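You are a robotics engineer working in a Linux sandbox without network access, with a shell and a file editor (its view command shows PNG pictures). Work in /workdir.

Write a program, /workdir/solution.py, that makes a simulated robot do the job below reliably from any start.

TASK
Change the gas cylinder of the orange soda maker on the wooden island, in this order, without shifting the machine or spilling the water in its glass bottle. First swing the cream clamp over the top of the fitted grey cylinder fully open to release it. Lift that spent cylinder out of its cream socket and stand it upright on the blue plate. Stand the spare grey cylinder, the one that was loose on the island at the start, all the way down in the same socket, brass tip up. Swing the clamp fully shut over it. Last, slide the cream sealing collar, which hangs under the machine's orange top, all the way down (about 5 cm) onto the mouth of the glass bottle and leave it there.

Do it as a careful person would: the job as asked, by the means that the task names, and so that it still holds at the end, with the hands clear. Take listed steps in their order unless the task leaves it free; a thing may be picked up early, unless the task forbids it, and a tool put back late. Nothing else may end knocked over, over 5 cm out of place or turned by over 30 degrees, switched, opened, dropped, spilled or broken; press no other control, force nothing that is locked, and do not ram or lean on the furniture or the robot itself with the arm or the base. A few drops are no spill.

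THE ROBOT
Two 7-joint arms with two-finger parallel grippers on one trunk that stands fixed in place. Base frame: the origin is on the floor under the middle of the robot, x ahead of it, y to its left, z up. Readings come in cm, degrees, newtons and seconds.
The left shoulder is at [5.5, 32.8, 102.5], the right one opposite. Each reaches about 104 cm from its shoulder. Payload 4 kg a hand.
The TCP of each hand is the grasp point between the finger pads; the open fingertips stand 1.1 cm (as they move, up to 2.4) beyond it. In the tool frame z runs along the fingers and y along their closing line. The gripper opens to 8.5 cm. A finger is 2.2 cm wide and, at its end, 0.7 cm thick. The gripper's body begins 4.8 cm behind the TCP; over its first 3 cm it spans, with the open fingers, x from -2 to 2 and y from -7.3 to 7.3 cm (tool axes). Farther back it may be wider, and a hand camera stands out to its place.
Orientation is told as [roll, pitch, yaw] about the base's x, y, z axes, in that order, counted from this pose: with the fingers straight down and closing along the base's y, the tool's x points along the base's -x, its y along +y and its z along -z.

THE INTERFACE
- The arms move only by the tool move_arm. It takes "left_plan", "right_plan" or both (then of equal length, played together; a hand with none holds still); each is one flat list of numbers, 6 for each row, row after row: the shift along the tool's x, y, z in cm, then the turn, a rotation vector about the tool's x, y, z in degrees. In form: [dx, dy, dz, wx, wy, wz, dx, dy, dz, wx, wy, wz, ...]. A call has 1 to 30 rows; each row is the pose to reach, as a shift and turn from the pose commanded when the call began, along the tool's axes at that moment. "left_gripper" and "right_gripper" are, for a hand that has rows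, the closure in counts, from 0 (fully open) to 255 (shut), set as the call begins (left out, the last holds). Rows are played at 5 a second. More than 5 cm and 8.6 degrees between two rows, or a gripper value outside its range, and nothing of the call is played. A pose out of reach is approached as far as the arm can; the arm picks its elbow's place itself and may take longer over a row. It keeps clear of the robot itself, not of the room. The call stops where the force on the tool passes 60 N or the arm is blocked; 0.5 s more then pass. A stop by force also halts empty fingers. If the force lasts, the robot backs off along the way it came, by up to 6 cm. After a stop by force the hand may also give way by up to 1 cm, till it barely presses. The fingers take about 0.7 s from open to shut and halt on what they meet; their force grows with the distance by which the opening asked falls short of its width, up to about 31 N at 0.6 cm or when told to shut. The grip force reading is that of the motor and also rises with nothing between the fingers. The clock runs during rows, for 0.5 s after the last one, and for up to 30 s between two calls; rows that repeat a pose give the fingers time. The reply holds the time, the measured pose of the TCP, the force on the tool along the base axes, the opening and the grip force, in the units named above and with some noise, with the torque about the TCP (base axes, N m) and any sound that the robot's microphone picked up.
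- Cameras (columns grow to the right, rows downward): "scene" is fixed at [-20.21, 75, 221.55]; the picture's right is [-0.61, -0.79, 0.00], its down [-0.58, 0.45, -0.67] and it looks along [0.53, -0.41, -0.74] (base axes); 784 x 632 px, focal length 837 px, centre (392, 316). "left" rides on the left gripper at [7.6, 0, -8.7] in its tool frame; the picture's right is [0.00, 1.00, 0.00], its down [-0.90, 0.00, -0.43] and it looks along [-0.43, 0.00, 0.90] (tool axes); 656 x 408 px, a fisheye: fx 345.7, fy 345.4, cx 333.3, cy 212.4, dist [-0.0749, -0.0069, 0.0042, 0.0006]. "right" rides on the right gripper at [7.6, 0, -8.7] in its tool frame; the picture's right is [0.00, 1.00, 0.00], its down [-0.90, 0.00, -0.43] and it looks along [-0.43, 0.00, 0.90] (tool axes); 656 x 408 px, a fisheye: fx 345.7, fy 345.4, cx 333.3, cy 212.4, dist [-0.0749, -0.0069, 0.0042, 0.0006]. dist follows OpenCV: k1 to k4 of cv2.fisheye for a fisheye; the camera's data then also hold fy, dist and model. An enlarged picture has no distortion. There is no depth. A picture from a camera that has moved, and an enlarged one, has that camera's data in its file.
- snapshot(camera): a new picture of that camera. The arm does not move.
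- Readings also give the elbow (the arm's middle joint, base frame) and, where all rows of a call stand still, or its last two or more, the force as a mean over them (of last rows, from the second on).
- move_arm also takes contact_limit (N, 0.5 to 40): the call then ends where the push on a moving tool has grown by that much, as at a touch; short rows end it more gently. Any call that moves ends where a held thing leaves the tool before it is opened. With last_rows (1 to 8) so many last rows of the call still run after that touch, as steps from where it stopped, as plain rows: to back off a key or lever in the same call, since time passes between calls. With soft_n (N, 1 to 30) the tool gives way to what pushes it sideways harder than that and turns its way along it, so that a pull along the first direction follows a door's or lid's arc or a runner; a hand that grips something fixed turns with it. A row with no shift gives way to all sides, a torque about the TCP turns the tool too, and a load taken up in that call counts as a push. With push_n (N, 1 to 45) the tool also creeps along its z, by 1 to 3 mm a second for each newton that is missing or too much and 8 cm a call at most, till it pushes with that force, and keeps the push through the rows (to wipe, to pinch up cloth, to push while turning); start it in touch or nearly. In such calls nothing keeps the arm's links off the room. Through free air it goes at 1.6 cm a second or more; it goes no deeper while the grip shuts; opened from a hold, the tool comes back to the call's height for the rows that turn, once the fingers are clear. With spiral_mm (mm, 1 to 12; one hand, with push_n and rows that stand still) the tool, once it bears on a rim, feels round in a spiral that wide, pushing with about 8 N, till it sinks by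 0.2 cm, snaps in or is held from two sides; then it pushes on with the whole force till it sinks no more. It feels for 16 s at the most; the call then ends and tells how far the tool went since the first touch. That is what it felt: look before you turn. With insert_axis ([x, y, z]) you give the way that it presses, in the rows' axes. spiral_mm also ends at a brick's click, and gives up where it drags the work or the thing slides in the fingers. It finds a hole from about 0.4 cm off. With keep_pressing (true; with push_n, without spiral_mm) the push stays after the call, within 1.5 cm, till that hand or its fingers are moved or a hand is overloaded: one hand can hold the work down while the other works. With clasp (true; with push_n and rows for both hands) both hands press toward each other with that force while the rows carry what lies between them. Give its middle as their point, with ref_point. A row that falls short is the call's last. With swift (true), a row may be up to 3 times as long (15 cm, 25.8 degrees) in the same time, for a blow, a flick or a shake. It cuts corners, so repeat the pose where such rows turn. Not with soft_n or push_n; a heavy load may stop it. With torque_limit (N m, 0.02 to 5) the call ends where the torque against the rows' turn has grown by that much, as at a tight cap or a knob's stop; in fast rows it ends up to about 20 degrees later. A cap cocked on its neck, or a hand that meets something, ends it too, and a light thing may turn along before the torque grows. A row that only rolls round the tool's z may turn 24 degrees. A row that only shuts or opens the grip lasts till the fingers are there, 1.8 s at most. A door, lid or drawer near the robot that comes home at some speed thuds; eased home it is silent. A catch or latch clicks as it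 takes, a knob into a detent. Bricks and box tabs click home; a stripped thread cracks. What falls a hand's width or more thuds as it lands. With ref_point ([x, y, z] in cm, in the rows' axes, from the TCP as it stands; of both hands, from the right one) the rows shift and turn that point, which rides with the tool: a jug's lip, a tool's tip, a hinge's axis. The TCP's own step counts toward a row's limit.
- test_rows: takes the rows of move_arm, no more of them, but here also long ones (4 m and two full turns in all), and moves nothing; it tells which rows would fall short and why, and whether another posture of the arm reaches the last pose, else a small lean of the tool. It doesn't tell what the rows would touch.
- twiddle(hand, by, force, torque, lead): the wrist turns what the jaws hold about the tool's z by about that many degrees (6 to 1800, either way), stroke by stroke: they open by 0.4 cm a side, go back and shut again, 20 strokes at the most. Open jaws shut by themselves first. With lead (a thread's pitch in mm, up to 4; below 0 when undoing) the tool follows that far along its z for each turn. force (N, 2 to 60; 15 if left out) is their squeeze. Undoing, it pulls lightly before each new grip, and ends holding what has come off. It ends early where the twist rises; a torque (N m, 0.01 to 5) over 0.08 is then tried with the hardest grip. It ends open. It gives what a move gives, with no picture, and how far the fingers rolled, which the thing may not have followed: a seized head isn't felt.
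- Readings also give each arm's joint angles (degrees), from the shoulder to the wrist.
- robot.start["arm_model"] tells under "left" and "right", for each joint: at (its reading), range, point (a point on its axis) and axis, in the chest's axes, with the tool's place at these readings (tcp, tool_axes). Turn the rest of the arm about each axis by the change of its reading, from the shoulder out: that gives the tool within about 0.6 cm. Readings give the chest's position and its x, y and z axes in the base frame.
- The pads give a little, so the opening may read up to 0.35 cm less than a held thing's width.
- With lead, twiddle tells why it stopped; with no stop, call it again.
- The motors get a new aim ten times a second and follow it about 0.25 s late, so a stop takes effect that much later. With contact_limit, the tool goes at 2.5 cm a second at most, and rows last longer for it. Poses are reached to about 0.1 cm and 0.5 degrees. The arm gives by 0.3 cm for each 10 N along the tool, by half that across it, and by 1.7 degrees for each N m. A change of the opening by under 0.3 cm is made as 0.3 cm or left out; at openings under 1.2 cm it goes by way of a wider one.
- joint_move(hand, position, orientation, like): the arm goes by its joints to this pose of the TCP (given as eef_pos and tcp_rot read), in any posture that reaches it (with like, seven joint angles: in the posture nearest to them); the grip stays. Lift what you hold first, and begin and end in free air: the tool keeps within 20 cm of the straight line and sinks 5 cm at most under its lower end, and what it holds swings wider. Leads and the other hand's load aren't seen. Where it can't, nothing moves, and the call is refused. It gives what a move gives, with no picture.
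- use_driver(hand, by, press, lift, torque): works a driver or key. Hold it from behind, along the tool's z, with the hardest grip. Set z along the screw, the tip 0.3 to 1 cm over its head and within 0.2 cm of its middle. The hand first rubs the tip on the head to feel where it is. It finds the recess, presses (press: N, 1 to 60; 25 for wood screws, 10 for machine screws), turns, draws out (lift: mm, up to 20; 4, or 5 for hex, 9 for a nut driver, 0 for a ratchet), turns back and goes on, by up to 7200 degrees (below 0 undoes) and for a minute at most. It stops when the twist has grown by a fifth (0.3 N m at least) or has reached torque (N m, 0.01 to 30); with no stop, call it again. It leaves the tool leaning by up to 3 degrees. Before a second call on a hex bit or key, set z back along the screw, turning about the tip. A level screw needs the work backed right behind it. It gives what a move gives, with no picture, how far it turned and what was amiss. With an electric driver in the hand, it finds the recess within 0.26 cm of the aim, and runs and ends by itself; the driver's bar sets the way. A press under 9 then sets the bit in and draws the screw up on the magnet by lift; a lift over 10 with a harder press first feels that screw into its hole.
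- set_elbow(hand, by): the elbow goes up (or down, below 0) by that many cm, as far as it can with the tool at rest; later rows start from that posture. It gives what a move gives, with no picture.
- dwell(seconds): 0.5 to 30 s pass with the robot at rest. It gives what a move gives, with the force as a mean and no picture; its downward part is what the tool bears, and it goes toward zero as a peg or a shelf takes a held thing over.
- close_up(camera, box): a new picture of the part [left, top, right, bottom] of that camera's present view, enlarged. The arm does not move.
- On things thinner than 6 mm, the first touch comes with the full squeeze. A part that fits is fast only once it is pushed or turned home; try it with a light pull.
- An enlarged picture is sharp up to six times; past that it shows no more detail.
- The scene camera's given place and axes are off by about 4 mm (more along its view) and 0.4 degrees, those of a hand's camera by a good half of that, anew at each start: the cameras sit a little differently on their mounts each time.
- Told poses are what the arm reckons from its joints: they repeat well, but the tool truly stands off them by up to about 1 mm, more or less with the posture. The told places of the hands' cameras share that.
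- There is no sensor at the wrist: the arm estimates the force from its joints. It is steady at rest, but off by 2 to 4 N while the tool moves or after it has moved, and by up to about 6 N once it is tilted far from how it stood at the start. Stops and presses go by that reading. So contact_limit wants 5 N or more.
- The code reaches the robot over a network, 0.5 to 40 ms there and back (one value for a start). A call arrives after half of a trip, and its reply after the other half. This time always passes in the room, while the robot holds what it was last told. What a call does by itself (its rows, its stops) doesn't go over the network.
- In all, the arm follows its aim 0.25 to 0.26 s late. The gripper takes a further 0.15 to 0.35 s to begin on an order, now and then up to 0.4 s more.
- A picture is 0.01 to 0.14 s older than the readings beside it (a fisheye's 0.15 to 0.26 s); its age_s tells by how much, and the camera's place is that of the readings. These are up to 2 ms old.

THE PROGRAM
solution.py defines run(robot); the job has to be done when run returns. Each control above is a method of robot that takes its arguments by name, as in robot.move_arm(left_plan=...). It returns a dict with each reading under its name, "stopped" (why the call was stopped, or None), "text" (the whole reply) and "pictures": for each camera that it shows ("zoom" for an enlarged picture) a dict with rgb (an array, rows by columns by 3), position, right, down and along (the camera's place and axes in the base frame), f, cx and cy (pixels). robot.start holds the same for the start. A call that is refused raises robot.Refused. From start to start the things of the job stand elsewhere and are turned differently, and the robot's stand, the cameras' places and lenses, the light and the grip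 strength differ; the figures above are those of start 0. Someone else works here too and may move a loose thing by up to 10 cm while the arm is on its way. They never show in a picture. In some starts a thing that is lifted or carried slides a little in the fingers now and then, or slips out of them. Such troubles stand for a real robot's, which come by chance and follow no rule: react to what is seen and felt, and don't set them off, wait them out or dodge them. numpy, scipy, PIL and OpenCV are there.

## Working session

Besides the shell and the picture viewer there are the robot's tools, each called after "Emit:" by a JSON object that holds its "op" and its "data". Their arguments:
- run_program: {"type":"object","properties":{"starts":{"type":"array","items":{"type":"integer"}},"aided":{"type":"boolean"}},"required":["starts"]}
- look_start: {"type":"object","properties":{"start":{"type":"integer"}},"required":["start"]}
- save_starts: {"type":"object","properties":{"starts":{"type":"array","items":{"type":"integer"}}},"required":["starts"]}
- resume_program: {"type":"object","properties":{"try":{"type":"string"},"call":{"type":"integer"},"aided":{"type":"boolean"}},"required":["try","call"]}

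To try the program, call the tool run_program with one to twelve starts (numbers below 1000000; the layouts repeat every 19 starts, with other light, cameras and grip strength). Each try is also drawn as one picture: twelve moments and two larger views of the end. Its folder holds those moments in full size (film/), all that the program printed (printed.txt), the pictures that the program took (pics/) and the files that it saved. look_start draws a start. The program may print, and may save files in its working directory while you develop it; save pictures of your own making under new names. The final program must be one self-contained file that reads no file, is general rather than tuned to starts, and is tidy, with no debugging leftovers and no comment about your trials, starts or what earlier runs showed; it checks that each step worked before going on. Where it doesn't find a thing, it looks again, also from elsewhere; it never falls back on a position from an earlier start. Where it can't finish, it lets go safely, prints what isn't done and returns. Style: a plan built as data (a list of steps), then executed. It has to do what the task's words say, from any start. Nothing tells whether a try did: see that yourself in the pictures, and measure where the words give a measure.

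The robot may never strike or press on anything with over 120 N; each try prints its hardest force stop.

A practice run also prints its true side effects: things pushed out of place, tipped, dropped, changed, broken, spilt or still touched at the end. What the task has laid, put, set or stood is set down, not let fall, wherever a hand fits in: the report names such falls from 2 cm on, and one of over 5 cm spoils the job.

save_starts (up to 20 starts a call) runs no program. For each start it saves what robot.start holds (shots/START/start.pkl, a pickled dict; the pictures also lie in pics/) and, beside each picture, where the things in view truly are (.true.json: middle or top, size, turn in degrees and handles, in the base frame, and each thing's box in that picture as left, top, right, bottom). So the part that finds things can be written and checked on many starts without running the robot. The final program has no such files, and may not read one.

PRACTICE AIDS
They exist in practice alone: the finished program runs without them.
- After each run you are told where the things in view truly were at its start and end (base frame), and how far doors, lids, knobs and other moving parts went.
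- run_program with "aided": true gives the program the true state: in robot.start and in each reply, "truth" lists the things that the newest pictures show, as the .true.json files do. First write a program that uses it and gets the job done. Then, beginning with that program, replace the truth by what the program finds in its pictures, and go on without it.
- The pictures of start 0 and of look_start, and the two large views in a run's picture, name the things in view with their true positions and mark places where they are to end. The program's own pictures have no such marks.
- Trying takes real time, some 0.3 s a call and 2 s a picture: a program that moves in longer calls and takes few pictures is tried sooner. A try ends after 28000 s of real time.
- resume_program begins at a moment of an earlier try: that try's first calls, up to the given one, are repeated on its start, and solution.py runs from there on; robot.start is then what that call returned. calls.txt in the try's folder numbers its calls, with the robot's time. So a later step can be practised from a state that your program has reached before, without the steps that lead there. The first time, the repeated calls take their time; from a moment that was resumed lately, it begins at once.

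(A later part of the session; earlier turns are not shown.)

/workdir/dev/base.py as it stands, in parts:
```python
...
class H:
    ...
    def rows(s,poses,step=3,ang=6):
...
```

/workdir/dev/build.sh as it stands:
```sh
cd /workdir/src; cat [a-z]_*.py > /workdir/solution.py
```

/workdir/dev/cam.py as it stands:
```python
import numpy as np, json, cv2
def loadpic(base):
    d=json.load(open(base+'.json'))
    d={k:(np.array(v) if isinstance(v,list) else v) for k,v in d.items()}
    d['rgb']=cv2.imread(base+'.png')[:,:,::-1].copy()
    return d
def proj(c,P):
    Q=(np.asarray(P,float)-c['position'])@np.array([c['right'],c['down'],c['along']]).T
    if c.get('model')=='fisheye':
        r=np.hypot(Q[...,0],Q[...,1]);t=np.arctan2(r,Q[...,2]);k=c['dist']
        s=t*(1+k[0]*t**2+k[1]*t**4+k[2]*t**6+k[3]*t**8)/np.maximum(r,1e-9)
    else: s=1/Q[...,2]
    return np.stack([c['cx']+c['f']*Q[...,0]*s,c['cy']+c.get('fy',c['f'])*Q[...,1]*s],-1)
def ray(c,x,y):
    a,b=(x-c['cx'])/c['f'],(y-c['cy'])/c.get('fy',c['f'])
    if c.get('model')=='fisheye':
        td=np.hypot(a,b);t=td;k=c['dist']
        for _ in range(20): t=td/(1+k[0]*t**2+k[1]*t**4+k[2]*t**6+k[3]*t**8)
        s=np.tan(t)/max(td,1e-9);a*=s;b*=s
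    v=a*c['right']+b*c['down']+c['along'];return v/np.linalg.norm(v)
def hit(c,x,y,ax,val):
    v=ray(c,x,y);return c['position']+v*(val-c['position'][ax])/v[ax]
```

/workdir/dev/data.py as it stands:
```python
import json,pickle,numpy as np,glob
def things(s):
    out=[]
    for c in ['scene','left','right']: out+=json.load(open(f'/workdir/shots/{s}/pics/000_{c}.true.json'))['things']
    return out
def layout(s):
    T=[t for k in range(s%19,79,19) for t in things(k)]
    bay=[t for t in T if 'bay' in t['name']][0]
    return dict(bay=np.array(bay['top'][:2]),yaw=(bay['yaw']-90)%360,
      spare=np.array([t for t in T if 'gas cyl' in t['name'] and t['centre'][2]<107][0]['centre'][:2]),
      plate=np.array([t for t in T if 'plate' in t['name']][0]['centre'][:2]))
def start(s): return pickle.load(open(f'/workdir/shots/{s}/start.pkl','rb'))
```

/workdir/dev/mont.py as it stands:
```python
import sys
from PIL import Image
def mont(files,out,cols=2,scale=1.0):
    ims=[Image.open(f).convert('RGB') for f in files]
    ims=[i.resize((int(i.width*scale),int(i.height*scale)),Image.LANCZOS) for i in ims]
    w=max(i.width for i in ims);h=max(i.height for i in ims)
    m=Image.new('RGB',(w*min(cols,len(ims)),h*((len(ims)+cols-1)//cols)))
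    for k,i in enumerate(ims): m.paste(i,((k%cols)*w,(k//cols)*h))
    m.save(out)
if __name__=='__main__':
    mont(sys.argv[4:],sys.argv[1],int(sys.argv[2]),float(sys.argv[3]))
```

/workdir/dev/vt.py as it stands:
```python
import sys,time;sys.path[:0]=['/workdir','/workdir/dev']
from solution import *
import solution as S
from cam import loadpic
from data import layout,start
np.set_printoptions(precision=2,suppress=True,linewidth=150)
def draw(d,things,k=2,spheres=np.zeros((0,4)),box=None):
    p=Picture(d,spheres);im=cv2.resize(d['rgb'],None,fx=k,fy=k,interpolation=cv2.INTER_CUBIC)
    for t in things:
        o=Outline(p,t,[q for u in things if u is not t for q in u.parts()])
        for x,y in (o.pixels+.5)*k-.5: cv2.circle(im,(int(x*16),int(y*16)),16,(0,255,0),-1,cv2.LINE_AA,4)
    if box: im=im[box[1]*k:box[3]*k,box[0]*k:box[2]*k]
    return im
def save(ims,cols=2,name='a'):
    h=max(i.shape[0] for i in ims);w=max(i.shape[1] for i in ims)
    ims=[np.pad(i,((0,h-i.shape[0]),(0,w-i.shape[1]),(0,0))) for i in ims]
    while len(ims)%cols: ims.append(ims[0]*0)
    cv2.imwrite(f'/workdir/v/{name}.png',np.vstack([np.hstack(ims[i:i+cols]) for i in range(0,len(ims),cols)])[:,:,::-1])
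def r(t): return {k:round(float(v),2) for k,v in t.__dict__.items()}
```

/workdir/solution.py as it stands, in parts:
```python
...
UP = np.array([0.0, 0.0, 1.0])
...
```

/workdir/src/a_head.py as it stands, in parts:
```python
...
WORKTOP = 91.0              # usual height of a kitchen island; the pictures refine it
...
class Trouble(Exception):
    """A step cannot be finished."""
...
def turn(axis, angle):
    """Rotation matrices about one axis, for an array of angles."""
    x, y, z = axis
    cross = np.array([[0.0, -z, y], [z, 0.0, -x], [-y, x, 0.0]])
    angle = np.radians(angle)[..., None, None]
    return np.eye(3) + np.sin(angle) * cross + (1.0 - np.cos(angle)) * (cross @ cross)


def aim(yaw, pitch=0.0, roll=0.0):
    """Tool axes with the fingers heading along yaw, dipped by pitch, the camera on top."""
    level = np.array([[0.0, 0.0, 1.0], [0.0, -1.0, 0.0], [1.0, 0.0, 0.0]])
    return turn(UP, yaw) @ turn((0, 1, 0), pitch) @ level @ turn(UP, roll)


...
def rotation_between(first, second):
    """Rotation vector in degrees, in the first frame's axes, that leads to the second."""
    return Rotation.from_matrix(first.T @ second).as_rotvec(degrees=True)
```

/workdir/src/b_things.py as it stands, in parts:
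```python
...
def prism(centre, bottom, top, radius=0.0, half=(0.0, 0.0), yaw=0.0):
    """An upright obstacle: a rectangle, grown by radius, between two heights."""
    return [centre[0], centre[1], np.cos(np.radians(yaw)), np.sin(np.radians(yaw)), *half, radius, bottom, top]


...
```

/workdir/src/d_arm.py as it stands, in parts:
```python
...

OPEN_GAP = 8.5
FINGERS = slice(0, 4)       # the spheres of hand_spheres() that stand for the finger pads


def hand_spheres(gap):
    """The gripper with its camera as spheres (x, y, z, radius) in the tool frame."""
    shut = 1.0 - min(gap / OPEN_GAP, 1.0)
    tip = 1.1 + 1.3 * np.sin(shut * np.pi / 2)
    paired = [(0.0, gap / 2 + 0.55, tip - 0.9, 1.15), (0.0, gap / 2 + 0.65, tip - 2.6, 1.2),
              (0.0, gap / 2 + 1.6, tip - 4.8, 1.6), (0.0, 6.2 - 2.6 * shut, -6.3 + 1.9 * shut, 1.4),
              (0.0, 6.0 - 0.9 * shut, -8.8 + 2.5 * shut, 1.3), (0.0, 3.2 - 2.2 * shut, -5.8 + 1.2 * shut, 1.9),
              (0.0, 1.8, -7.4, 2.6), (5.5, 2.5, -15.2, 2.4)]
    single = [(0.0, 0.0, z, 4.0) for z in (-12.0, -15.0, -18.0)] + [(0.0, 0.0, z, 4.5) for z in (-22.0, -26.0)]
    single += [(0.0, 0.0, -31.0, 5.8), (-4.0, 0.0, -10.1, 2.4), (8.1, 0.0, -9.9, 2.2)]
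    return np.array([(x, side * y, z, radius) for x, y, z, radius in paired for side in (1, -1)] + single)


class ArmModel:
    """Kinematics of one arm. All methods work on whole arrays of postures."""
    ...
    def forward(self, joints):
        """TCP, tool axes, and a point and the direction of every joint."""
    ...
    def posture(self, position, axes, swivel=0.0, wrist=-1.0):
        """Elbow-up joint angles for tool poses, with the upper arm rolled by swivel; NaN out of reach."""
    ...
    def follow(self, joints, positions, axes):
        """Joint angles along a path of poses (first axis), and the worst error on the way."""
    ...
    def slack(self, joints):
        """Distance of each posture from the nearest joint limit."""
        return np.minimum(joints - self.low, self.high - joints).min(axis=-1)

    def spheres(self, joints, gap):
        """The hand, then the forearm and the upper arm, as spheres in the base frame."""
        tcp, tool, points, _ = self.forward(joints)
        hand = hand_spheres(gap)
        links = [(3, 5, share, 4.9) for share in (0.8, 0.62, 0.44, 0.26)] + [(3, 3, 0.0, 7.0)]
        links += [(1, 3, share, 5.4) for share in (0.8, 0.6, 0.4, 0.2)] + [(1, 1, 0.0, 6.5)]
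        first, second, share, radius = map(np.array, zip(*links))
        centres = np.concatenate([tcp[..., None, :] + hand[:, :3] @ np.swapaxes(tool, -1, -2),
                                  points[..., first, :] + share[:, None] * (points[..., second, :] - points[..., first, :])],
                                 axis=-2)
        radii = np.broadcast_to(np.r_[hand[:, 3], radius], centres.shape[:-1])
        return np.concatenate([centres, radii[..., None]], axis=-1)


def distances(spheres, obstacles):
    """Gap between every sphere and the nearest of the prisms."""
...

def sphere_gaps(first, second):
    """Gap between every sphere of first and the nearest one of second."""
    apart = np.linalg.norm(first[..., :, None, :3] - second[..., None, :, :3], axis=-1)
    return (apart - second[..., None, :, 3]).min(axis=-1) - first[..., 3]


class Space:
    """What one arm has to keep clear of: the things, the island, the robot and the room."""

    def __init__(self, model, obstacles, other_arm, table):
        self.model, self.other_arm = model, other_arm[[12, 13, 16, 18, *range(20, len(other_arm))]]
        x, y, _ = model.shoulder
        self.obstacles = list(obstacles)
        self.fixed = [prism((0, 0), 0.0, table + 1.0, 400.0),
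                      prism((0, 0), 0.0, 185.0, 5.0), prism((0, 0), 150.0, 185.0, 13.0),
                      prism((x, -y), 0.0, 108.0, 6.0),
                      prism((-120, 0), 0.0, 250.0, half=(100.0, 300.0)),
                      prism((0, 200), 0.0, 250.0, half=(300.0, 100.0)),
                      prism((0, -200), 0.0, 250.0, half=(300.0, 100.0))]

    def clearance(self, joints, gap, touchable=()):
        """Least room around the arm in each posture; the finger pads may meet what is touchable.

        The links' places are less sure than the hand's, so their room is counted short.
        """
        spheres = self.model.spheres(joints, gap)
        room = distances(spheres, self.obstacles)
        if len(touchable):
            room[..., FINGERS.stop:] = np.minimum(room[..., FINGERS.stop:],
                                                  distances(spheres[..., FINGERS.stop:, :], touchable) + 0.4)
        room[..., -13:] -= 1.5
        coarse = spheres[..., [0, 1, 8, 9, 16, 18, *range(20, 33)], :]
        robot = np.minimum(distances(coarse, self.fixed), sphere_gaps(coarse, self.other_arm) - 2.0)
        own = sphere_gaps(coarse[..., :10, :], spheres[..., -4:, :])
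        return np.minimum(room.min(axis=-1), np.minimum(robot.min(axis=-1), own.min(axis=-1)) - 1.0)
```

View /workdir/v/a.png

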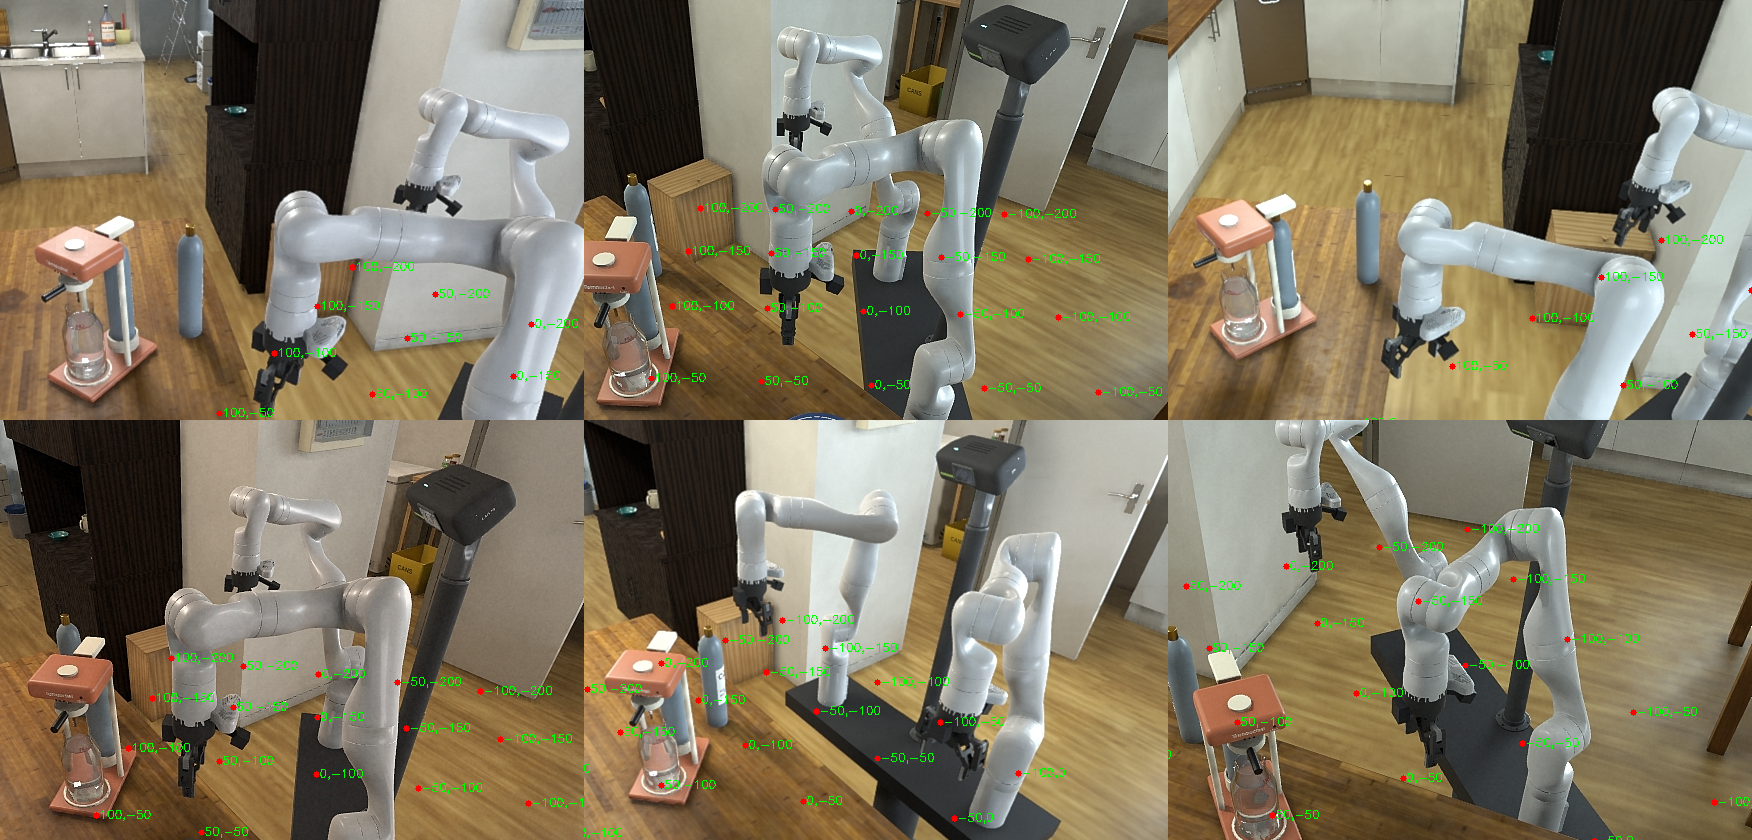

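```bash
cd /workdir; python3 - <<'E'
import re
s=open('src/d_arm.py').read()
s=s.replace('''OPEN_GAP = 8.5
FINGERS = slice(0, 4)       # the spheres of hand_spheres() that stand for the finger pads
''','''OPEN_GAP = 8.5
HAND_BULK = [0, 1, 8, 9, 16, 18, 20, 21, 23]    # the few spheres that outline the hand
LINKS = list(range(24, 33))                     # forearm, elbow and upper arm
''')
s=s.replace("paired = [(0.0, gap / 2 + 0.55, tip - 0.9, 1.15), (0.0, gap / 2 + 0.65, tip - 2.6, 1.2),","paired = [(0.0, gap / 2 + 0.35, tip - 0.9, 1.1), (0.0, gap / 2 + 0.55, tip - 2.6, 1.15),")
s=s.replace('''        links += [(1, 3, share, 5.4) for share in (0.8, 0.6, 0.4, 0.2)] + [(1, 1, 0.0, 6.5)]''','''        links += [(1, 3, share, 5.4) for share in (0.8, 0.6, 0.4, 0.2)]
        links += [(1, 1, 0.0, 6.5)]''')
i=s.index('def sphere_gaps')
s=s[:i]+'''class Space:
    """What one arm has to keep clear of: the things, the island, the robot and the room."""

    def __init__(self, model, obstacles, other_arm):
        self.model, self.obstacles = model, obstacles
        self.surroundings = [prism(ball, ball[2] - ball[3], ball[2] + ball[3], ball[3])
                             for ball in other_arm[HAND_BULK + LINKS]]
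        self.surroundings += [prism((0, 0), 0.0, 185.0, 5.0), prism((0, 0), 150.0, 185.0, 13.0),
                              prism(model.shoulder * [1, -1, 1], 0.0, 108.0, 6.0),
                              prism((0, 0), 0.0, WORKTOP - 2.0, 400.0),
                              prism((-125, 0), 0.0, 250.0, half=(100.0, 300.0)),
                              prism((0, 205), 0.0, 250.0, half=(300.0, 100.0)),
                              prism((0, -205), 0.0, 250.0, half=(300.0, 100.0))]

    def clearance(self, joints, gap):
        """Least room around the arm in each posture; nearness to a joint's limit counts as little room.

        The links' places are less sure than the hand's, so their room is counted short.
        """
        spheres = self.model.spheres(joints, gap)
        room = distances(spheres, self.obstacles)
        room[..., LINKS] -= 1.5
        around = distances(spheres[..., HAND_BULK + LINKS, :], self.surroundings) - 2.0
        hand, upper_arm = spheres[..., HAND_BULK, None, :], spheres[..., None, -4:, :]
        own = np.linalg.norm(hand[..., :3] - upper_arm[..., :3], axis=-1) - hand[..., 3] - upper_arm[..., 3] - 2.0
        return np.nan_to_num(np.min([room[..., :-1].min(axis=-1), around.min(axis=-1), own.min(axis=(-1, -2)),
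                                     self.model.slack(joints) / 3.0], axis=0), nan=-9.0)

    def route(self, start, goal, gap):
        """Postures that lead from start to goal through free air, joined by straight joint motion."""
        ends = np.array([start, goal])
        room_at_ends = self.clearance(ends, gap)

        def free(postures):
            from_ends = joint_distance(postures[:, None], ends)
            wanted = np.minimum((room_at_ends - 0.4 + 0.08 * from_ends).min(axis=1), TRAVEL_MARGIN)
            return self.clearance(postures, gap) >= wanted

        random = np.random.default_rng(0)
        for spread in (25.0, 45.0, 70.0):
            stops = start + random.uniform(-0.2, 1.2, (500, 1)).clip(0, 1) * (goal - start)
            stops += random.normal(0.0, spread, stops.shape) * random.uniform(0.15, 1.0, (len(stops), 1))
            nodes = np.vstack([ends, stops[free(stops)][:200]])
            lengths, proven = joint_distance(nodes[:, None], nodes) + 5.0, set()
            for _ in range(700):
                path = shortest(lengths, [0], 1)
                if path is None:
                    break
                for first, second in zip(path, path[1:]):
                    if (first, second) not in proven:
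                        count = int(lengths[first, second] / 1.5) + 2
                        if not free(np.linspace(nodes[first], nodes[second], count)).all():
                            lengths[first, second] = lengths[second, first] = 0.0
                            break
                        proven.add((first, second))
                else:
                    return nodes[path]
        raise Trouble("the arm finds no free way")


def joint_distance(first, second):
    """Difference of postures in degrees, where the joints that swing more of the arm count more."""
    return np.linalg.norm((first - second) * [1.0, 1.0, 0.7, 0.8, 0.45, 0.45, 0.2], axis=-1)


def shortest(lengths, sources, target):
    """Nodes along the shortest way through a graph from any of the sources, or None."""
    totals, previous, _ = dijkstra(csr_matrix(lengths), indices=sources, min_only=True, return_predecessors=True)
    if np.isinf(totals[target]):
        return None
    path = [target]
    while previous[path[-1]] >= 0:
        path.append(previous[path[-1]])
    return path[::-1]
'''
s=s.replace("OPEN_GAP = 8.5\n","OPEN_GAP = 8.5\nTRAVEL_MARGIN = 4.5\n")
open('src/d_arm.py','w').write(s)
E
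cat > src/e_hand.py <<'E'


# ---------------------------------------------------------------- driving an arm

HANGING = np.diag([-1.0, 1.0, -1.0])    # tool axes at which the told orientation is zero


class Hand:
    """One arm of the robot, with its latest readings."""

    def __init__(self, robot, side):
        self.robot, self.side = robot, side
        self.model = ArmModel(robot.start, side)
        self.clicks = 0
        self.read(robot.start)

    def read(self, reply):
        self.position, angles, self.joints, self.force, self.gap = (
            np.array(reply[f"{self.side}_{name}"], float)
            for name in ("eef_pos", "tcp_rot", "joint angles", "ft_force", "finger_gap"))
        self.axes = Rotation.from_euler("xyz", angles, degrees=True).as_matrix() @ HANGING
        self.clicks += "heard: click" in reply["text"]
        self.stopped = reply["stopped"]

    @property
    def spheres(self):
        return self.model.spheres(self.joints, self.gap)

    def move(self, poses, step=2.0, closure=None, **limits):
        """Lead the tool through poses (position, axes), step cm to a row; False if it was stopped."""
        rows, (position, axes) = [], (self.position, self.axes)
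        for next_position, next_axes in poses:
            twist = rotation_between(axes, next_axes)
            count = int(max(np.linalg.norm(next_position - position), np.linalg.norm(twist) / 2.0) / step) + 1
            rows += [(position + share * (next_position - position),
                      axes @ Rotation.from_rotvec(share * twist, degrees=True).as_matrix())
                     for share in np.arange(1, count + 1) / count]
            position, axes = next_position, next_axes
        if closure is not None:
            limits[f"{self.side}_gripper"] = closure
        for first in range(0, len(rows), 30):
            plan = [float(number) for position, axes in rows[first:first + 30]
                    for number in (*(position - self.position) @ self.axes, *rotation_between(self.axes, axes))]
            self.read(self.robot.move_arm(**{f"{self.side}_plan": plan}, **limits))
            if self.stopped:
                return False
        return True

    def shift(self, offset, step=2.0, **limits):
        return self.move([(self.position + offset, self.axes)], step, **limits)

    def pause(self, rows=3, closure=None):
        """Stand still, so that the force is read at rest and the fingers have time."""
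        self.move([(self.position, self.axes)] * rows, closure=closure)

    def travel(self, postures):
        """Go through the postures by the joints, in legs short enough to stay on the planned way."""
        for first, second in zip(postures, postures[1:]):
            legs = int(joint_distance(first, second) / 25.0) + 1
            for joints in np.linspace(first, second, legs + 1)[1:]:
                position, axes, _, _ = self.model.forward(joints)
                with warnings.catch_warnings():
                    warnings.simplefilter("ignore")
                    angles = Rotation.from_matrix(axes @ HANGING).as_euler("xyz", degrees=True)
                self.read(self.robot.joint_move(hand=self.side, position=position.tolist(),
                                                orientation=angles.tolist(), like=joints.tolist()))
                if self.stopped:
                    raise Trouble(f"the {self.side} arm met something on its way")
E
sh dev/build.sh; cat > dev/t.py <<'E'
from vt import *
import time
def rest_posture(m,side,x=42,y=45,z=141,yaw=-12,pitch=35):
    sg=1 if side=='left' else -1
    return m.posture(np.array([x,sg*y,z]),aim(sg*yaw,pitch),0.0,1.0)
seen=set()
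for s in range(79):
    st=start(s);M={k:ArmModel(st,k) for k in('left','right')};q={k:np.array(st[k+'_joint angles']) for k in M}
    for k in M:
        key=(k,tuple(np.round(q[k]/8)))
        if key in seen: continue
        seen.add(key);m=M[k];o='left' if k=='right' else 'right'
        p,R,_,_=m.forward(q[k])
        sh=np.linspace(0,1,10)
        pos=p+np.c_[0*sh,0*sh,19*sh];ax=turn((0,1,0),-35*sh)@R
        tr,err=m.follow(q[k],pos,ax)
        sp=Space(m,[prism((75,0),0,126,half=(62,150))],M[o].spheres(q[o],8.5))
        g=rest_posture(m,k);t=time.time()
        try: rt=sp.route(tr[-1],g,8.5)
        except Trouble: rt=[]
        print(s,k,q[k].round(),tr[-1].round(),m.slack(tr).min().round(),sp.clearance(np.array([tr[-1],g]),8.5),len(rt),round(time.time()-t,1))
print(g,rt)
E
cd dev; python3 t.py
```

```text
0 left [-110.  -22.  -77.   90.  -21.   95. -148.] [ -78.  -27.  -25.   80.  -39.   98. -141.] 19.0 [0.5  1.35] 0 0.5
0 right [117. -42.  60.  93.  37. 107. 128.] [ 99. -34.  25.  81.  52. 110. 131.] 7.0 [-2.78  1.35] 0 2.8
2 left [101. -24.  72.  93.  23.  94. 151.] [ 77. -29.  25.  81.  39.  97. 143.] 19.0 [0.48 1.33] 0 1.1
2 right [ -70.   25. -102.   90.   25.   95.  150.] [-100.   28. -149.   80.   40.   96.  145.] 21.0 [1.53 1.33] 0 0.3
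3 left [108. -32.  67.  93.  30.  99. 141.] [ 86. -31.  26.  81.  44. 102. 138.] 15.0 [-0.15  1.33] 0 1.3
6 left [-109.  -20.  -78.   90.  -20.   94. -150.] [ -77.  -26.  -25.   80.  -38.   97. -142.] 20.0 [0.75 1.34] 0 0.2
6 right [104. -28.  70.  93.  26.  96. 147.] [ 81. -30.  26.  81.  41.  99. 141.] 18.0 [0.23 1.34] 0 1.1
9 left [-107.  -15.  -83.   90.  -15.   92. -157.] [ -71.  -25.  -24.   80.  -35.   95. -145.] 16.0 [1.01 1.33] 0 0.3
9 right [-110.  -22.  -76.   90.  -21.   95. -148.] [ -79.  -27.  -25.   80.  -39.   98. -141.] 19.0 [0.5  1.33] 0 0.4
10 left [109. -33.  67.  93.  31. 100. 140.] [ 88. -31.  26.  81.  45. 103. 137.] 14.0 [-0.26  1.34] 0 1.3
13 left [-110.  -22.  -77.   90.  -21.   95. -148.] [ -78.  -27.  -25.   80.  -39.   98. -141.] 19.0 [0.52 1.34] 0 0.7
17 right [117. -42.  60.  93.  37. 108. 128.] [100. -34.  25.  81.  52. 110. 131.] 7.0 [-2.83  1.34] 0 3.0
64 left [108. -32.  67.  93.  30.  99. 141.] [ 86. -31.  26.  81.  44. 102. 138.] 15.0 [-0.15  1.33] 0 0.9
[-57.02  -9.8    0.    71.71 -49.89  90.65  55.46] []
```

```bash
cd /workdir/dev; sed -i 's/x=42,y=45,z=141,yaw=-12/x=44,y=40,z=141,yaw=-5/; s/prism((75,0),0,126,half=(62,150))/prism((85,0),0,126,half=(57,150))/; s/19\*sh/21*sh/; s/-35\*sh/-45*sh/' t.py; python3 t.py
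```

```text
0 left [-110.  -22.  -77.   90.  -21.   95. -148.] [ -74.  -30.  -16.   86.  -45.   92. -137.] 22.0 [-1.43  6.68] 2 0.0
0 right [117. -42.  60.  93.  37. 107. 128.] [ 96. -36.  17.  87.  58. 106. 128.] 10.0 [3.74 6.63] 3 0.0
2 left [101. -24.  72.  93.  23.  94. 151.] [ 72. -32.  17.  87.  45.  92. 139.] 22.0 [6.74 6.66] 3 0.0
2 right [ -70.   25. -102.   90.   25.   95.  150.] [-105.   32. -158.   86.   46.   90.  141.] 17.0 [5.61 6.63] 4 0.5
3 left [108. -32.  67.  93.  30.  99. 141.] [ 82. -34.  18.  87.  50.  97. 134.] 18.0 [6.72 6.61] 3 0.0
6 left [-109.  -20.  -78.   90.  -20.   94. -150.] [ -72.  -30.  -16.   86.  -44.   91. -138.] 23.0 [-1.11  6.64] 2 0.0
6 right [104. -28.  70.  93.  26.  96. 147.] [ 76. -33.  17.  87.  47.  94. 137.] 20.0 [6.63 6.65] 3 0.0
9 left [-107.  -15.  -83.   90.  -15.   92. -157.] [ -67.  -29.  -16.   86.  -41.   89. -141.] 16.0 [0.32 6.62] 2 0.0
9 right [-110.  -22.  -76.   90.  -21.   95. -148.] [ -74.  -30.  -16.   86.  -45.   92. -137.] 22.0 [-1.46  6.65] 2 0.0
10 left [109. -33.  67.  93.  31. 100. 140.] [ 83. -34.  18.  87.  51.  98. 134.] 17.0 [6.42 6.65] 3 0.0
13 left [-110.  -22.  -77.   90.  -21.   95. -148.] [ -74.  -30.  -16.   86.  -45.   92. -137.] 22.0 [-1.41  6.67] 2 0.0
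17 right [117. -42.  60.  93.  37. 108. 128.] [ 96. -36.  17.  87.  58. 106. 128.] 10.0 [3.71 6.63] 3 0.0
64 left [108. -32.  67.  93.  30.  99. 141.] [ 82. -34.  18.  87.  50.  97. 134.] 18.0 [6.67 6.65] 3 0.0
[-35.83 -15.82   0.    75.69 -33.56  75.63  35.7 ] [[ 81.73 -33.84  17.61  86.81  50.04  96.66 134.49]
 [ 47.48 -31.74  10.13  79.33  26.21  88.38 103.26]
 [-35.83 -15.82   0.    75.69 -33.56  75.63  35.7 ]]
```

```bash
cd /workdir/dev; cat > t2.py <<'E'
from vt import *
from cam import proj
ims=[]
def box(im,d,lo,hi,col):
    C=np.array(list(itertools.product(*zip(lo,hi))),float);P=proj(d,C)
    for i in range(8):
        for b in(1,2,4):
            if not i&b: cv2.line(im,tuple(P[i].astype(int)),tuple(P[i|b].astype(int)),col,1)
for s in [1,9,4,16,8,7]:
    d=loadpic(f'/workdir/shots/{s}/pics/000_scene');im=d['rgb'].copy()
    box(im,d,(-2.5,-2.5,80),(2.5,2.5,150),(255,0,0));box(im,d,(-8,-8,150),(8,8,160),(0,255,0))
    ims.append(im[:420,330:])
save(ims,3)
E
python3 t2.py
```

```text
(no output)
```

View /workdir/v/a.png

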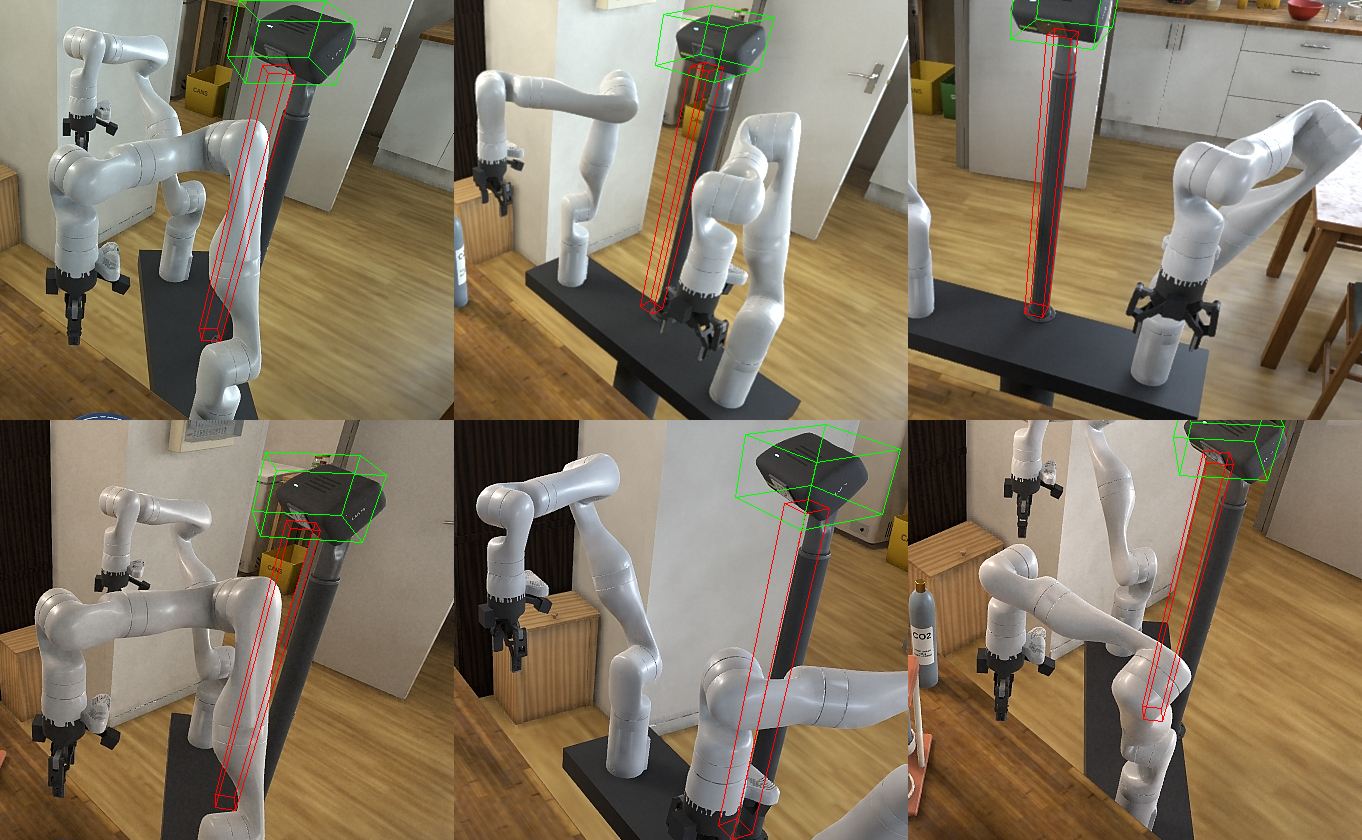

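```bash
cd /workdir; python3 - <<'E'
s=open('src/d_arm.py').read()
s=s.replace("[prism((0, 0), 0.0, 185.0, 5.0), prism((0, 0), 150.0, 185.0, 13.0),","[prism((-5.5, 0), 0.0, 150.0, 3.0), prism((-2, 0), 147.0, 162.0, half=(8.5, 8.5)),")
open('src/d_arm.py','w').write(s)
E
sh dev/build.sh; cd dev; sed -i 's/21\*sh/20*sh/; s/-45\*sh/-38*sh/' t.py; python3 t.py | cut -c45-; cat > collect.py <<'E'

def run(robot):
    np.set_printoptions(precision=1,suppress=True,linewidth=150)
    hands={s:Hand(robot,s) for s in('left','right')}
    for h in hands.values():
        h.move([(h.position+20*UP,turn((0,1,0),-38)@h.axes)],3.0)
    for s,o,sg in(('left','right',1),('right','left',-1)):
        h=hands[s];sp=Space(h.model,[prism((85,0),0,126,half=(57,150))],hands[o].spheres)
        g=h.model.posture(np.array([44,sg*40,141.]),aim(-5*sg,35),0.0,1.0)
        rt=sp.route(h.joints,g,8.5);h.travel(rt)
        print(s,len(rt),h.joints-g,h.position)
    for c in('scene','left','right'): d=robot.snapshot(camera=c)
    print(d.keys() if 0 else '',d['time'])
    import pickle;pickle.dump({s:h.joints for s,h in hands.items()},open('q.pkl','wb'))
E
cat collect.py >> ../solution.py
```

```text
-148.] [ -77.  -28.  -22.   81.  -41.   97. -140.] 20.0 [0.15 9.71] 2 0.0
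 [ 98. -35.  23.  82.  54. 109. 130.] 8.0 [2.66 9.66] 3 0.0
[ 76. -29.  23.  82.  41.  96. 142.] 20.0 [5.72 9.69] 3 0.0
  150.] [-101.   29. -152.   81.   42.   95.  144.] 22.0 [5.63 9.66] 4 0.5
[ 85. -31.  23.  82.  46. 101. 137.] 16.0 [5.39 9.64] 3 0.0
-150.] [ -75.  -27.  -22.   81.  -40.   96. -141.] 21.0 [0.27 9.67] 2 0.0
 [ 79. -30.  23.  82.  43.  98. 140.] 18.0 [5.61 9.67] 3 0.0
-157.] [ -70.  -26.  -21.   81.  -37.   94. -144.] 16.0 [0.83 9.65] 2 0.0
 -148.] [ -77.  -27.  -22.   81.  -41.   97. -140.] 20.0 [0.13 9.68] 2 0.0
 [ 86. -32.  23.  82.  47. 102. 137.] 15.0 [5.11 9.68] 3 0.0
 -148.] [ -77.  -27.  -22.   81.  -41.   97. -141.] 20.0 [0.16 9.7 ] 2 0.0
] [ 99. -35.  23.  82.  54. 109. 131.] 8.0 [2.63 9.65] 3 0.0
 [ 85. -32.  23.  82.  46. 101. 137.] 16.0 [5.44 9.67] 3 0.0
35.7 ] [[ 84.72 -31.55  23.25  82.07  46.08 100.69 137.41]
133.31]
 35.7 ]]
```

Emit:
{"op": "run_program", "data": {"starts": [100,101,102,103]}}

```text
start 100: the program crashed; ended at 24 s after 17 calls; force stops 0; side effects: none; picture: runs/012_start100/film.png
truly, at the start (base frame, cm): soda maker cylinder clamp middle [65.9, 31.9, 123.7], turned to -0.0 degrees (shut 0.0, open 100.0); soda gas cylinder middle [65.9, 32.2, 107.8], turned 0.0 degrees; side plate middle [19.3, 52.8, 92.1], turned 21.0 degrees; soda gas cylinder middle [56.1, 11.2, 106.0], turned -160.0 degrees; soda maker cylinder bay top [65.9, 32.2, 92.8], turned -180.0 degrees; soda maker sealing head middle [65.9, 45.4, 117.4], slid to 0.06 (shut 0.0, open 5.3); soda maker middle [65.9, 39.2, 107.7], turned -180.0 degrees; soda maker gas button middle [65.9, 43.4, 124.8], slid to -0.0 (shut 0.0, open 0.3); soda carafe middle [65.9, 44.4, 101.9], turned -135.0 degrees
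truly, at the end (base frame, cm): soda maker cylinder clamp middle [65.9, 31.9, 123.7], turned to -0.0 degrees (shut 0.0, open 100.0); soda gas cylinder middle [65.9, 32.2, 107.8], turned 0.0 degrees; side plate middle [19.3, 52.8, 92.1], turned 21.0 degrees; soda gas cylinder middle [56.1, 11.2, 106.0], turned -160.0 degrees; soda maker sealing head middle [65.9, 45.4, 117.4], slid to 0.06 (shut 0.0, open 5.3); soda maker gas button middle [65.9, 43.4, 124.8], slid to -0.0 (shut 0.0, open 0.3); soda maker middle [65.9, 39.2, 107.7], turned -180.0 degrees
truly, parts that move: soda maker cylinder clamp turns from 0 (shut) to 100 (open) degrees: -0 at the start, -0 to -0 on the way, -0 at the end; soda maker sealing head slides from 0 (shut) to 53 (open) mm: 0.6 at the start, 0.6 to 0.6 on the way, 0.6 at the end; soda maker gas button slides from 0 (shut) to 3 (open) mm: -0 at the start, -0 to -0 on the way, -0 at the end
left 3 [ 0.1  0.   0.1  0.   0.2 -0.2  0. ] [ 44.1  39.9 141. ]
right 3 [ 0.3 -0.1  0.1  0.3  0.2 -0.4 -0.3] [ 44.1 -40.  141. ]
Traceback (most recent call last):
  File "solution.py", line 698, in run
    print(d.keys() if 0 else '',d['time'])
                                ~^^^^^^^^
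KeyError: 'time'

start 101: the program crashed; ended at 25 s after 14 calls; force stops 0; side effects: none; picture: runs/012_start101/film.png
truly, at the start (base frame, cm): soda maker cylinder clamp middle [52.0, -38.8, 123.7], turned to -0.0 degrees (shut 0.0, open 100.0); soda gas cylinder middle [52.2, -38.6, 107.8], turned -45.0 degrees; side plate middle [48.6, 2.1, 92.1], turned 166.0 degrees; soda gas cylinder middle [42.7, -66.2, 106.0], turned -162.0 degrees; soda maker cylinder bay top [52.2, -38.6, 92.8], turned 135.0 degrees; soda maker sealing head middle [61.5, -29.3, 117.4], slid to 0.06 (shut 0.0, open 5.3); soda maker middle [57.1, -33.7, 107.7], turned 135.0 degrees; soda maker gas button middle [60.1, -30.7, 124.8], slid to -0.0 (shut 0.0, open 0.3); soda carafe middle [60.8, -30.0, 101.9], turned 180.0 degrees
truly, at the end (base frame, cm): soda maker cylinder clamp middle [52.0, -38.8, 123.7], turned to -0.0 degrees (shut 0.0, open 100.0); soda gas cylinder middle [52.2, -38.6, 107.8], turned -45.0 degrees; side plate middle [48.6, 2.1, 92.1], turned 166.0 degrees; soda gas cylinder middle [42.7, -66.2, 106.0], turned -162.0 degrees; soda maker sealing head middle [61.5, -29.3, 117.4], slid to 0.06 (shut 0.0, open 5.3); soda maker gas button middle [60.1, -30.7, 124.8], slid to -0.0 (shut 0.0, open 0.3); soda maker middle [57.1, -33.7, 107.7], turned 135.0 degrees
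truly, parts that move: soda maker cylinder clamp turns from 0 (shut) to 100 (open) degrees: -0 at the start, -0 to -0 on the way, -0 at the end; soda maker sealing head slides from 0 (shut) to 53 (open) mm: 0.6 at the start, 0.6 to 0.6 on the way, 0.6 at the end; soda maker gas button slides from 0 (shut) to 3 (open) mm: -0 at the start, -0 to -0 on the way, -0 at the end
left 2 [ 1.  -0.1  0.5  0.1  0.4 -0.4 -0.6] [ 44.1  39.9 141. ]
right 3 [-0.1  0.1 -0.1 -0.2  0.1  0.1 -0. ] [ 44.1 -40.  141. ]
Traceback (most recent call last):
  File "solution.py", line 698, in run
    print(d.keys() if 0 else '',d['time'])
                                ~^^^^^^^^
KeyError: 'time'

start 102: the program crashed; ended at 24 s after 17 calls; force stops 0; side effects: none; picture: runs/012_start102/film.png
truly, at the start (base frame, cm): soda maker cylinder clamp middle [60.8, 29.9, 123.7], turned to -0.0 degrees (shut 0.0, open 100.0); soda gas cylinder middle [60.8, 30.2, 107.8], turned 0.0 degrees; side plate middle [35.4, 64.8, 92.1], turned 166.0 degrees; soda gas cylinder middle [58.3, 6.1, 106.0], turned -178.0 degrees; soda maker cylinder bay top [60.8, 30.2, 92.8], turned -180.0 degrees; soda maker sealing head middle [60.8, 43.4, 117.4], slid to 0.06 (shut 0.0, open 5.3); soda maker middle [60.8, 37.2, 107.7], turned -180.0 degrees; soda maker gas button middle [60.8, 41.4, 124.8], slid to -0.0 (shut 0.0, open 0.3); soda carafe middle [60.8, 42.4, 101.9], turned -135.0 degrees
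truly, at the end (base frame, cm): soda maker cylinder clamp middle [60.8, 29.9, 123.7], turned to -0.0 degrees (shut 0.0, open 100.0); soda gas cylinder middle [60.8, 30.2, 107.8], turned 0.0 degrees; side plate middle [35.4, 64.8, 92.1], turned 166.0 degrees; soda gas cylinder middle [58.3, 6.1, 106.0], turned -178.0 degrees; soda maker cylinder bay top [60.8, 30.2, 92.8], turned -180.0 degrees; soda maker sealing head middle [60.8, 43.4, 117.4], slid to 0.06 (shut 0.0, open 5.3); soda maker gas button middle [60.8, 41.4, 124.8], slid to -0.0 (shut 0.0, open 0.3); soda maker middle [60.8, 37.2, 107.7], turned -180.0 degrees; soda carafe middle [60.8, 42.4, 101.9], turned -135.0 degrees
truly, parts that move: soda maker cylinder clamp turns from 0 (shut) to 100 (open) degrees: -0 at the start, -0 to -0 on the way, -0 at the end; soda maker sealing head slides from 0 (shut) to 53 (open) mm: 0.6 at the start, 0.6 to 0.6 on the way, 0.6 at the end; soda maker gas button slides from 0 (shut) to 3 (open) mm: -0 at the start, -0 to -0 on the way, -0 at the end
left 3 [ 0.   0.   0.  -0.1  0.1  0.1 -0.4] [ 44.1  39.9 141. ]
right 3 [ 0.4  0.2  0.2 -0.1  0.1 -0.  -0.2] [ 44.1 -39.9 141. ]
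Traceback (most recent call last):
  File "solution.py", line 698, in run
    print(d.keys() if 0 else '',d['time'])
                                ~^^^^^^^^
KeyError: 'time'

start 103: the program crashed; ended at 28 s after 19 calls; force stops 0; side effects: none; picture: runs/012_start103/film.png
truly, at the start (base frame, cm): soda maker cylinder clamp middle [64.2, -20.8, 123.7], turned to -0.0 degrees (shut 0.0, open 100.0); soda gas cylinder middle [64.4, -20.6, 107.8], turned -45.0 degrees; side plate middle [61.2, 10.8, 92.1], turned -5.0 degrees; soda gas cylinder middle [51.5, -45.3, 106.0], turned -52.0 degrees; soda maker cylinder bay top [64.4, -20.6, 92.8], turned 135.0 degrees; soda maker sealing head middle [73.7, -11.3, 117.4], slid to 0.06 (shut 0.0, open 5.3); soda maker middle [69.3, -15.7, 107.7], turned 135.0 degrees; soda maker gas button middle [72.3, -12.7, 124.8], slid to -0.0 (shut 0.0, open 0.3); soda carafe middle [73.0, -12.0, 101.9], turned 180.0 degrees
truly, at the end (base frame, cm): soda maker cylinder clamp middle [64.2, -20.8, 123.7], turned to -0.0 degrees (shut 0.0, open 100.0); soda gas cylinder middle [64.4, -20.6, 107.8], turned -45.0 degrees; side plate middle [61.2, 10.8, 92.1], turned -5.0 degrees; soda gas cylinder middle [51.5, -45.3, 106.0], turned -52.0 degrees; soda maker cylinder bay top [64.4, -20.6, 92.8], turned 135.0 degrees; soda maker sealing head middle [73.7, -11.3, 117.4], slid to 0.06 (shut 0.0, open 5.3); soda maker gas button middle [72.3, -12.7, 124.8], slid to -0.0 (shut 0.0, open 0.3)
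truly, parts that move: soda maker cylinder clamp turns from 0 (shut) to 100 (open) degrees: -0 at the start, -0 to -0 on the way, -0 at the end; soda maker sealing head slides from 0 (shut) to 53 (open) mm: 0.6 at the start, 0.6 to 0.6 on the way, 0.6 at the end; soda maker gas button slides from 0 (shut) to 3 (open) mm: -0 at the start, -0 to -0 on the way, -0 at the end
left 3 [ 0.2  0.   0.  -0.1  0.3 -0.1 -0.3] [ 44.1  39.9 141. ]
right 4 [-0.1 -0.1 -0.1  0.1  0.  -0.   0.1] [ 44.1 -39.9 141. ]
Traceback (most recent call last):
  File "solution.py", line 698, in run
    print(d.keys() if 0 else '',d['time'])
                                ~^^^^^^^^
KeyError: 'time'
```

```bash
cd /workdir; ls runs/012_start100/pics; python3 dev/mont.py v/a.png 3 0.8 $(for s in 100 101 102 103; do ls runs/012_start$s/pics/*_scene.png | tail -1;  ls runs/012_start$s/pics/*_left.png | tail -1; ls runs/012_start$s/pics/*_right.png | tail -1; done)
```

```text
000_left.json
000_left.png
000_right.json
000_right.png
000_scene.json
000_scene.png
019_scene.json
019_scene.png
020_left.json
020_left.png
021_right.json
021_right.png
```

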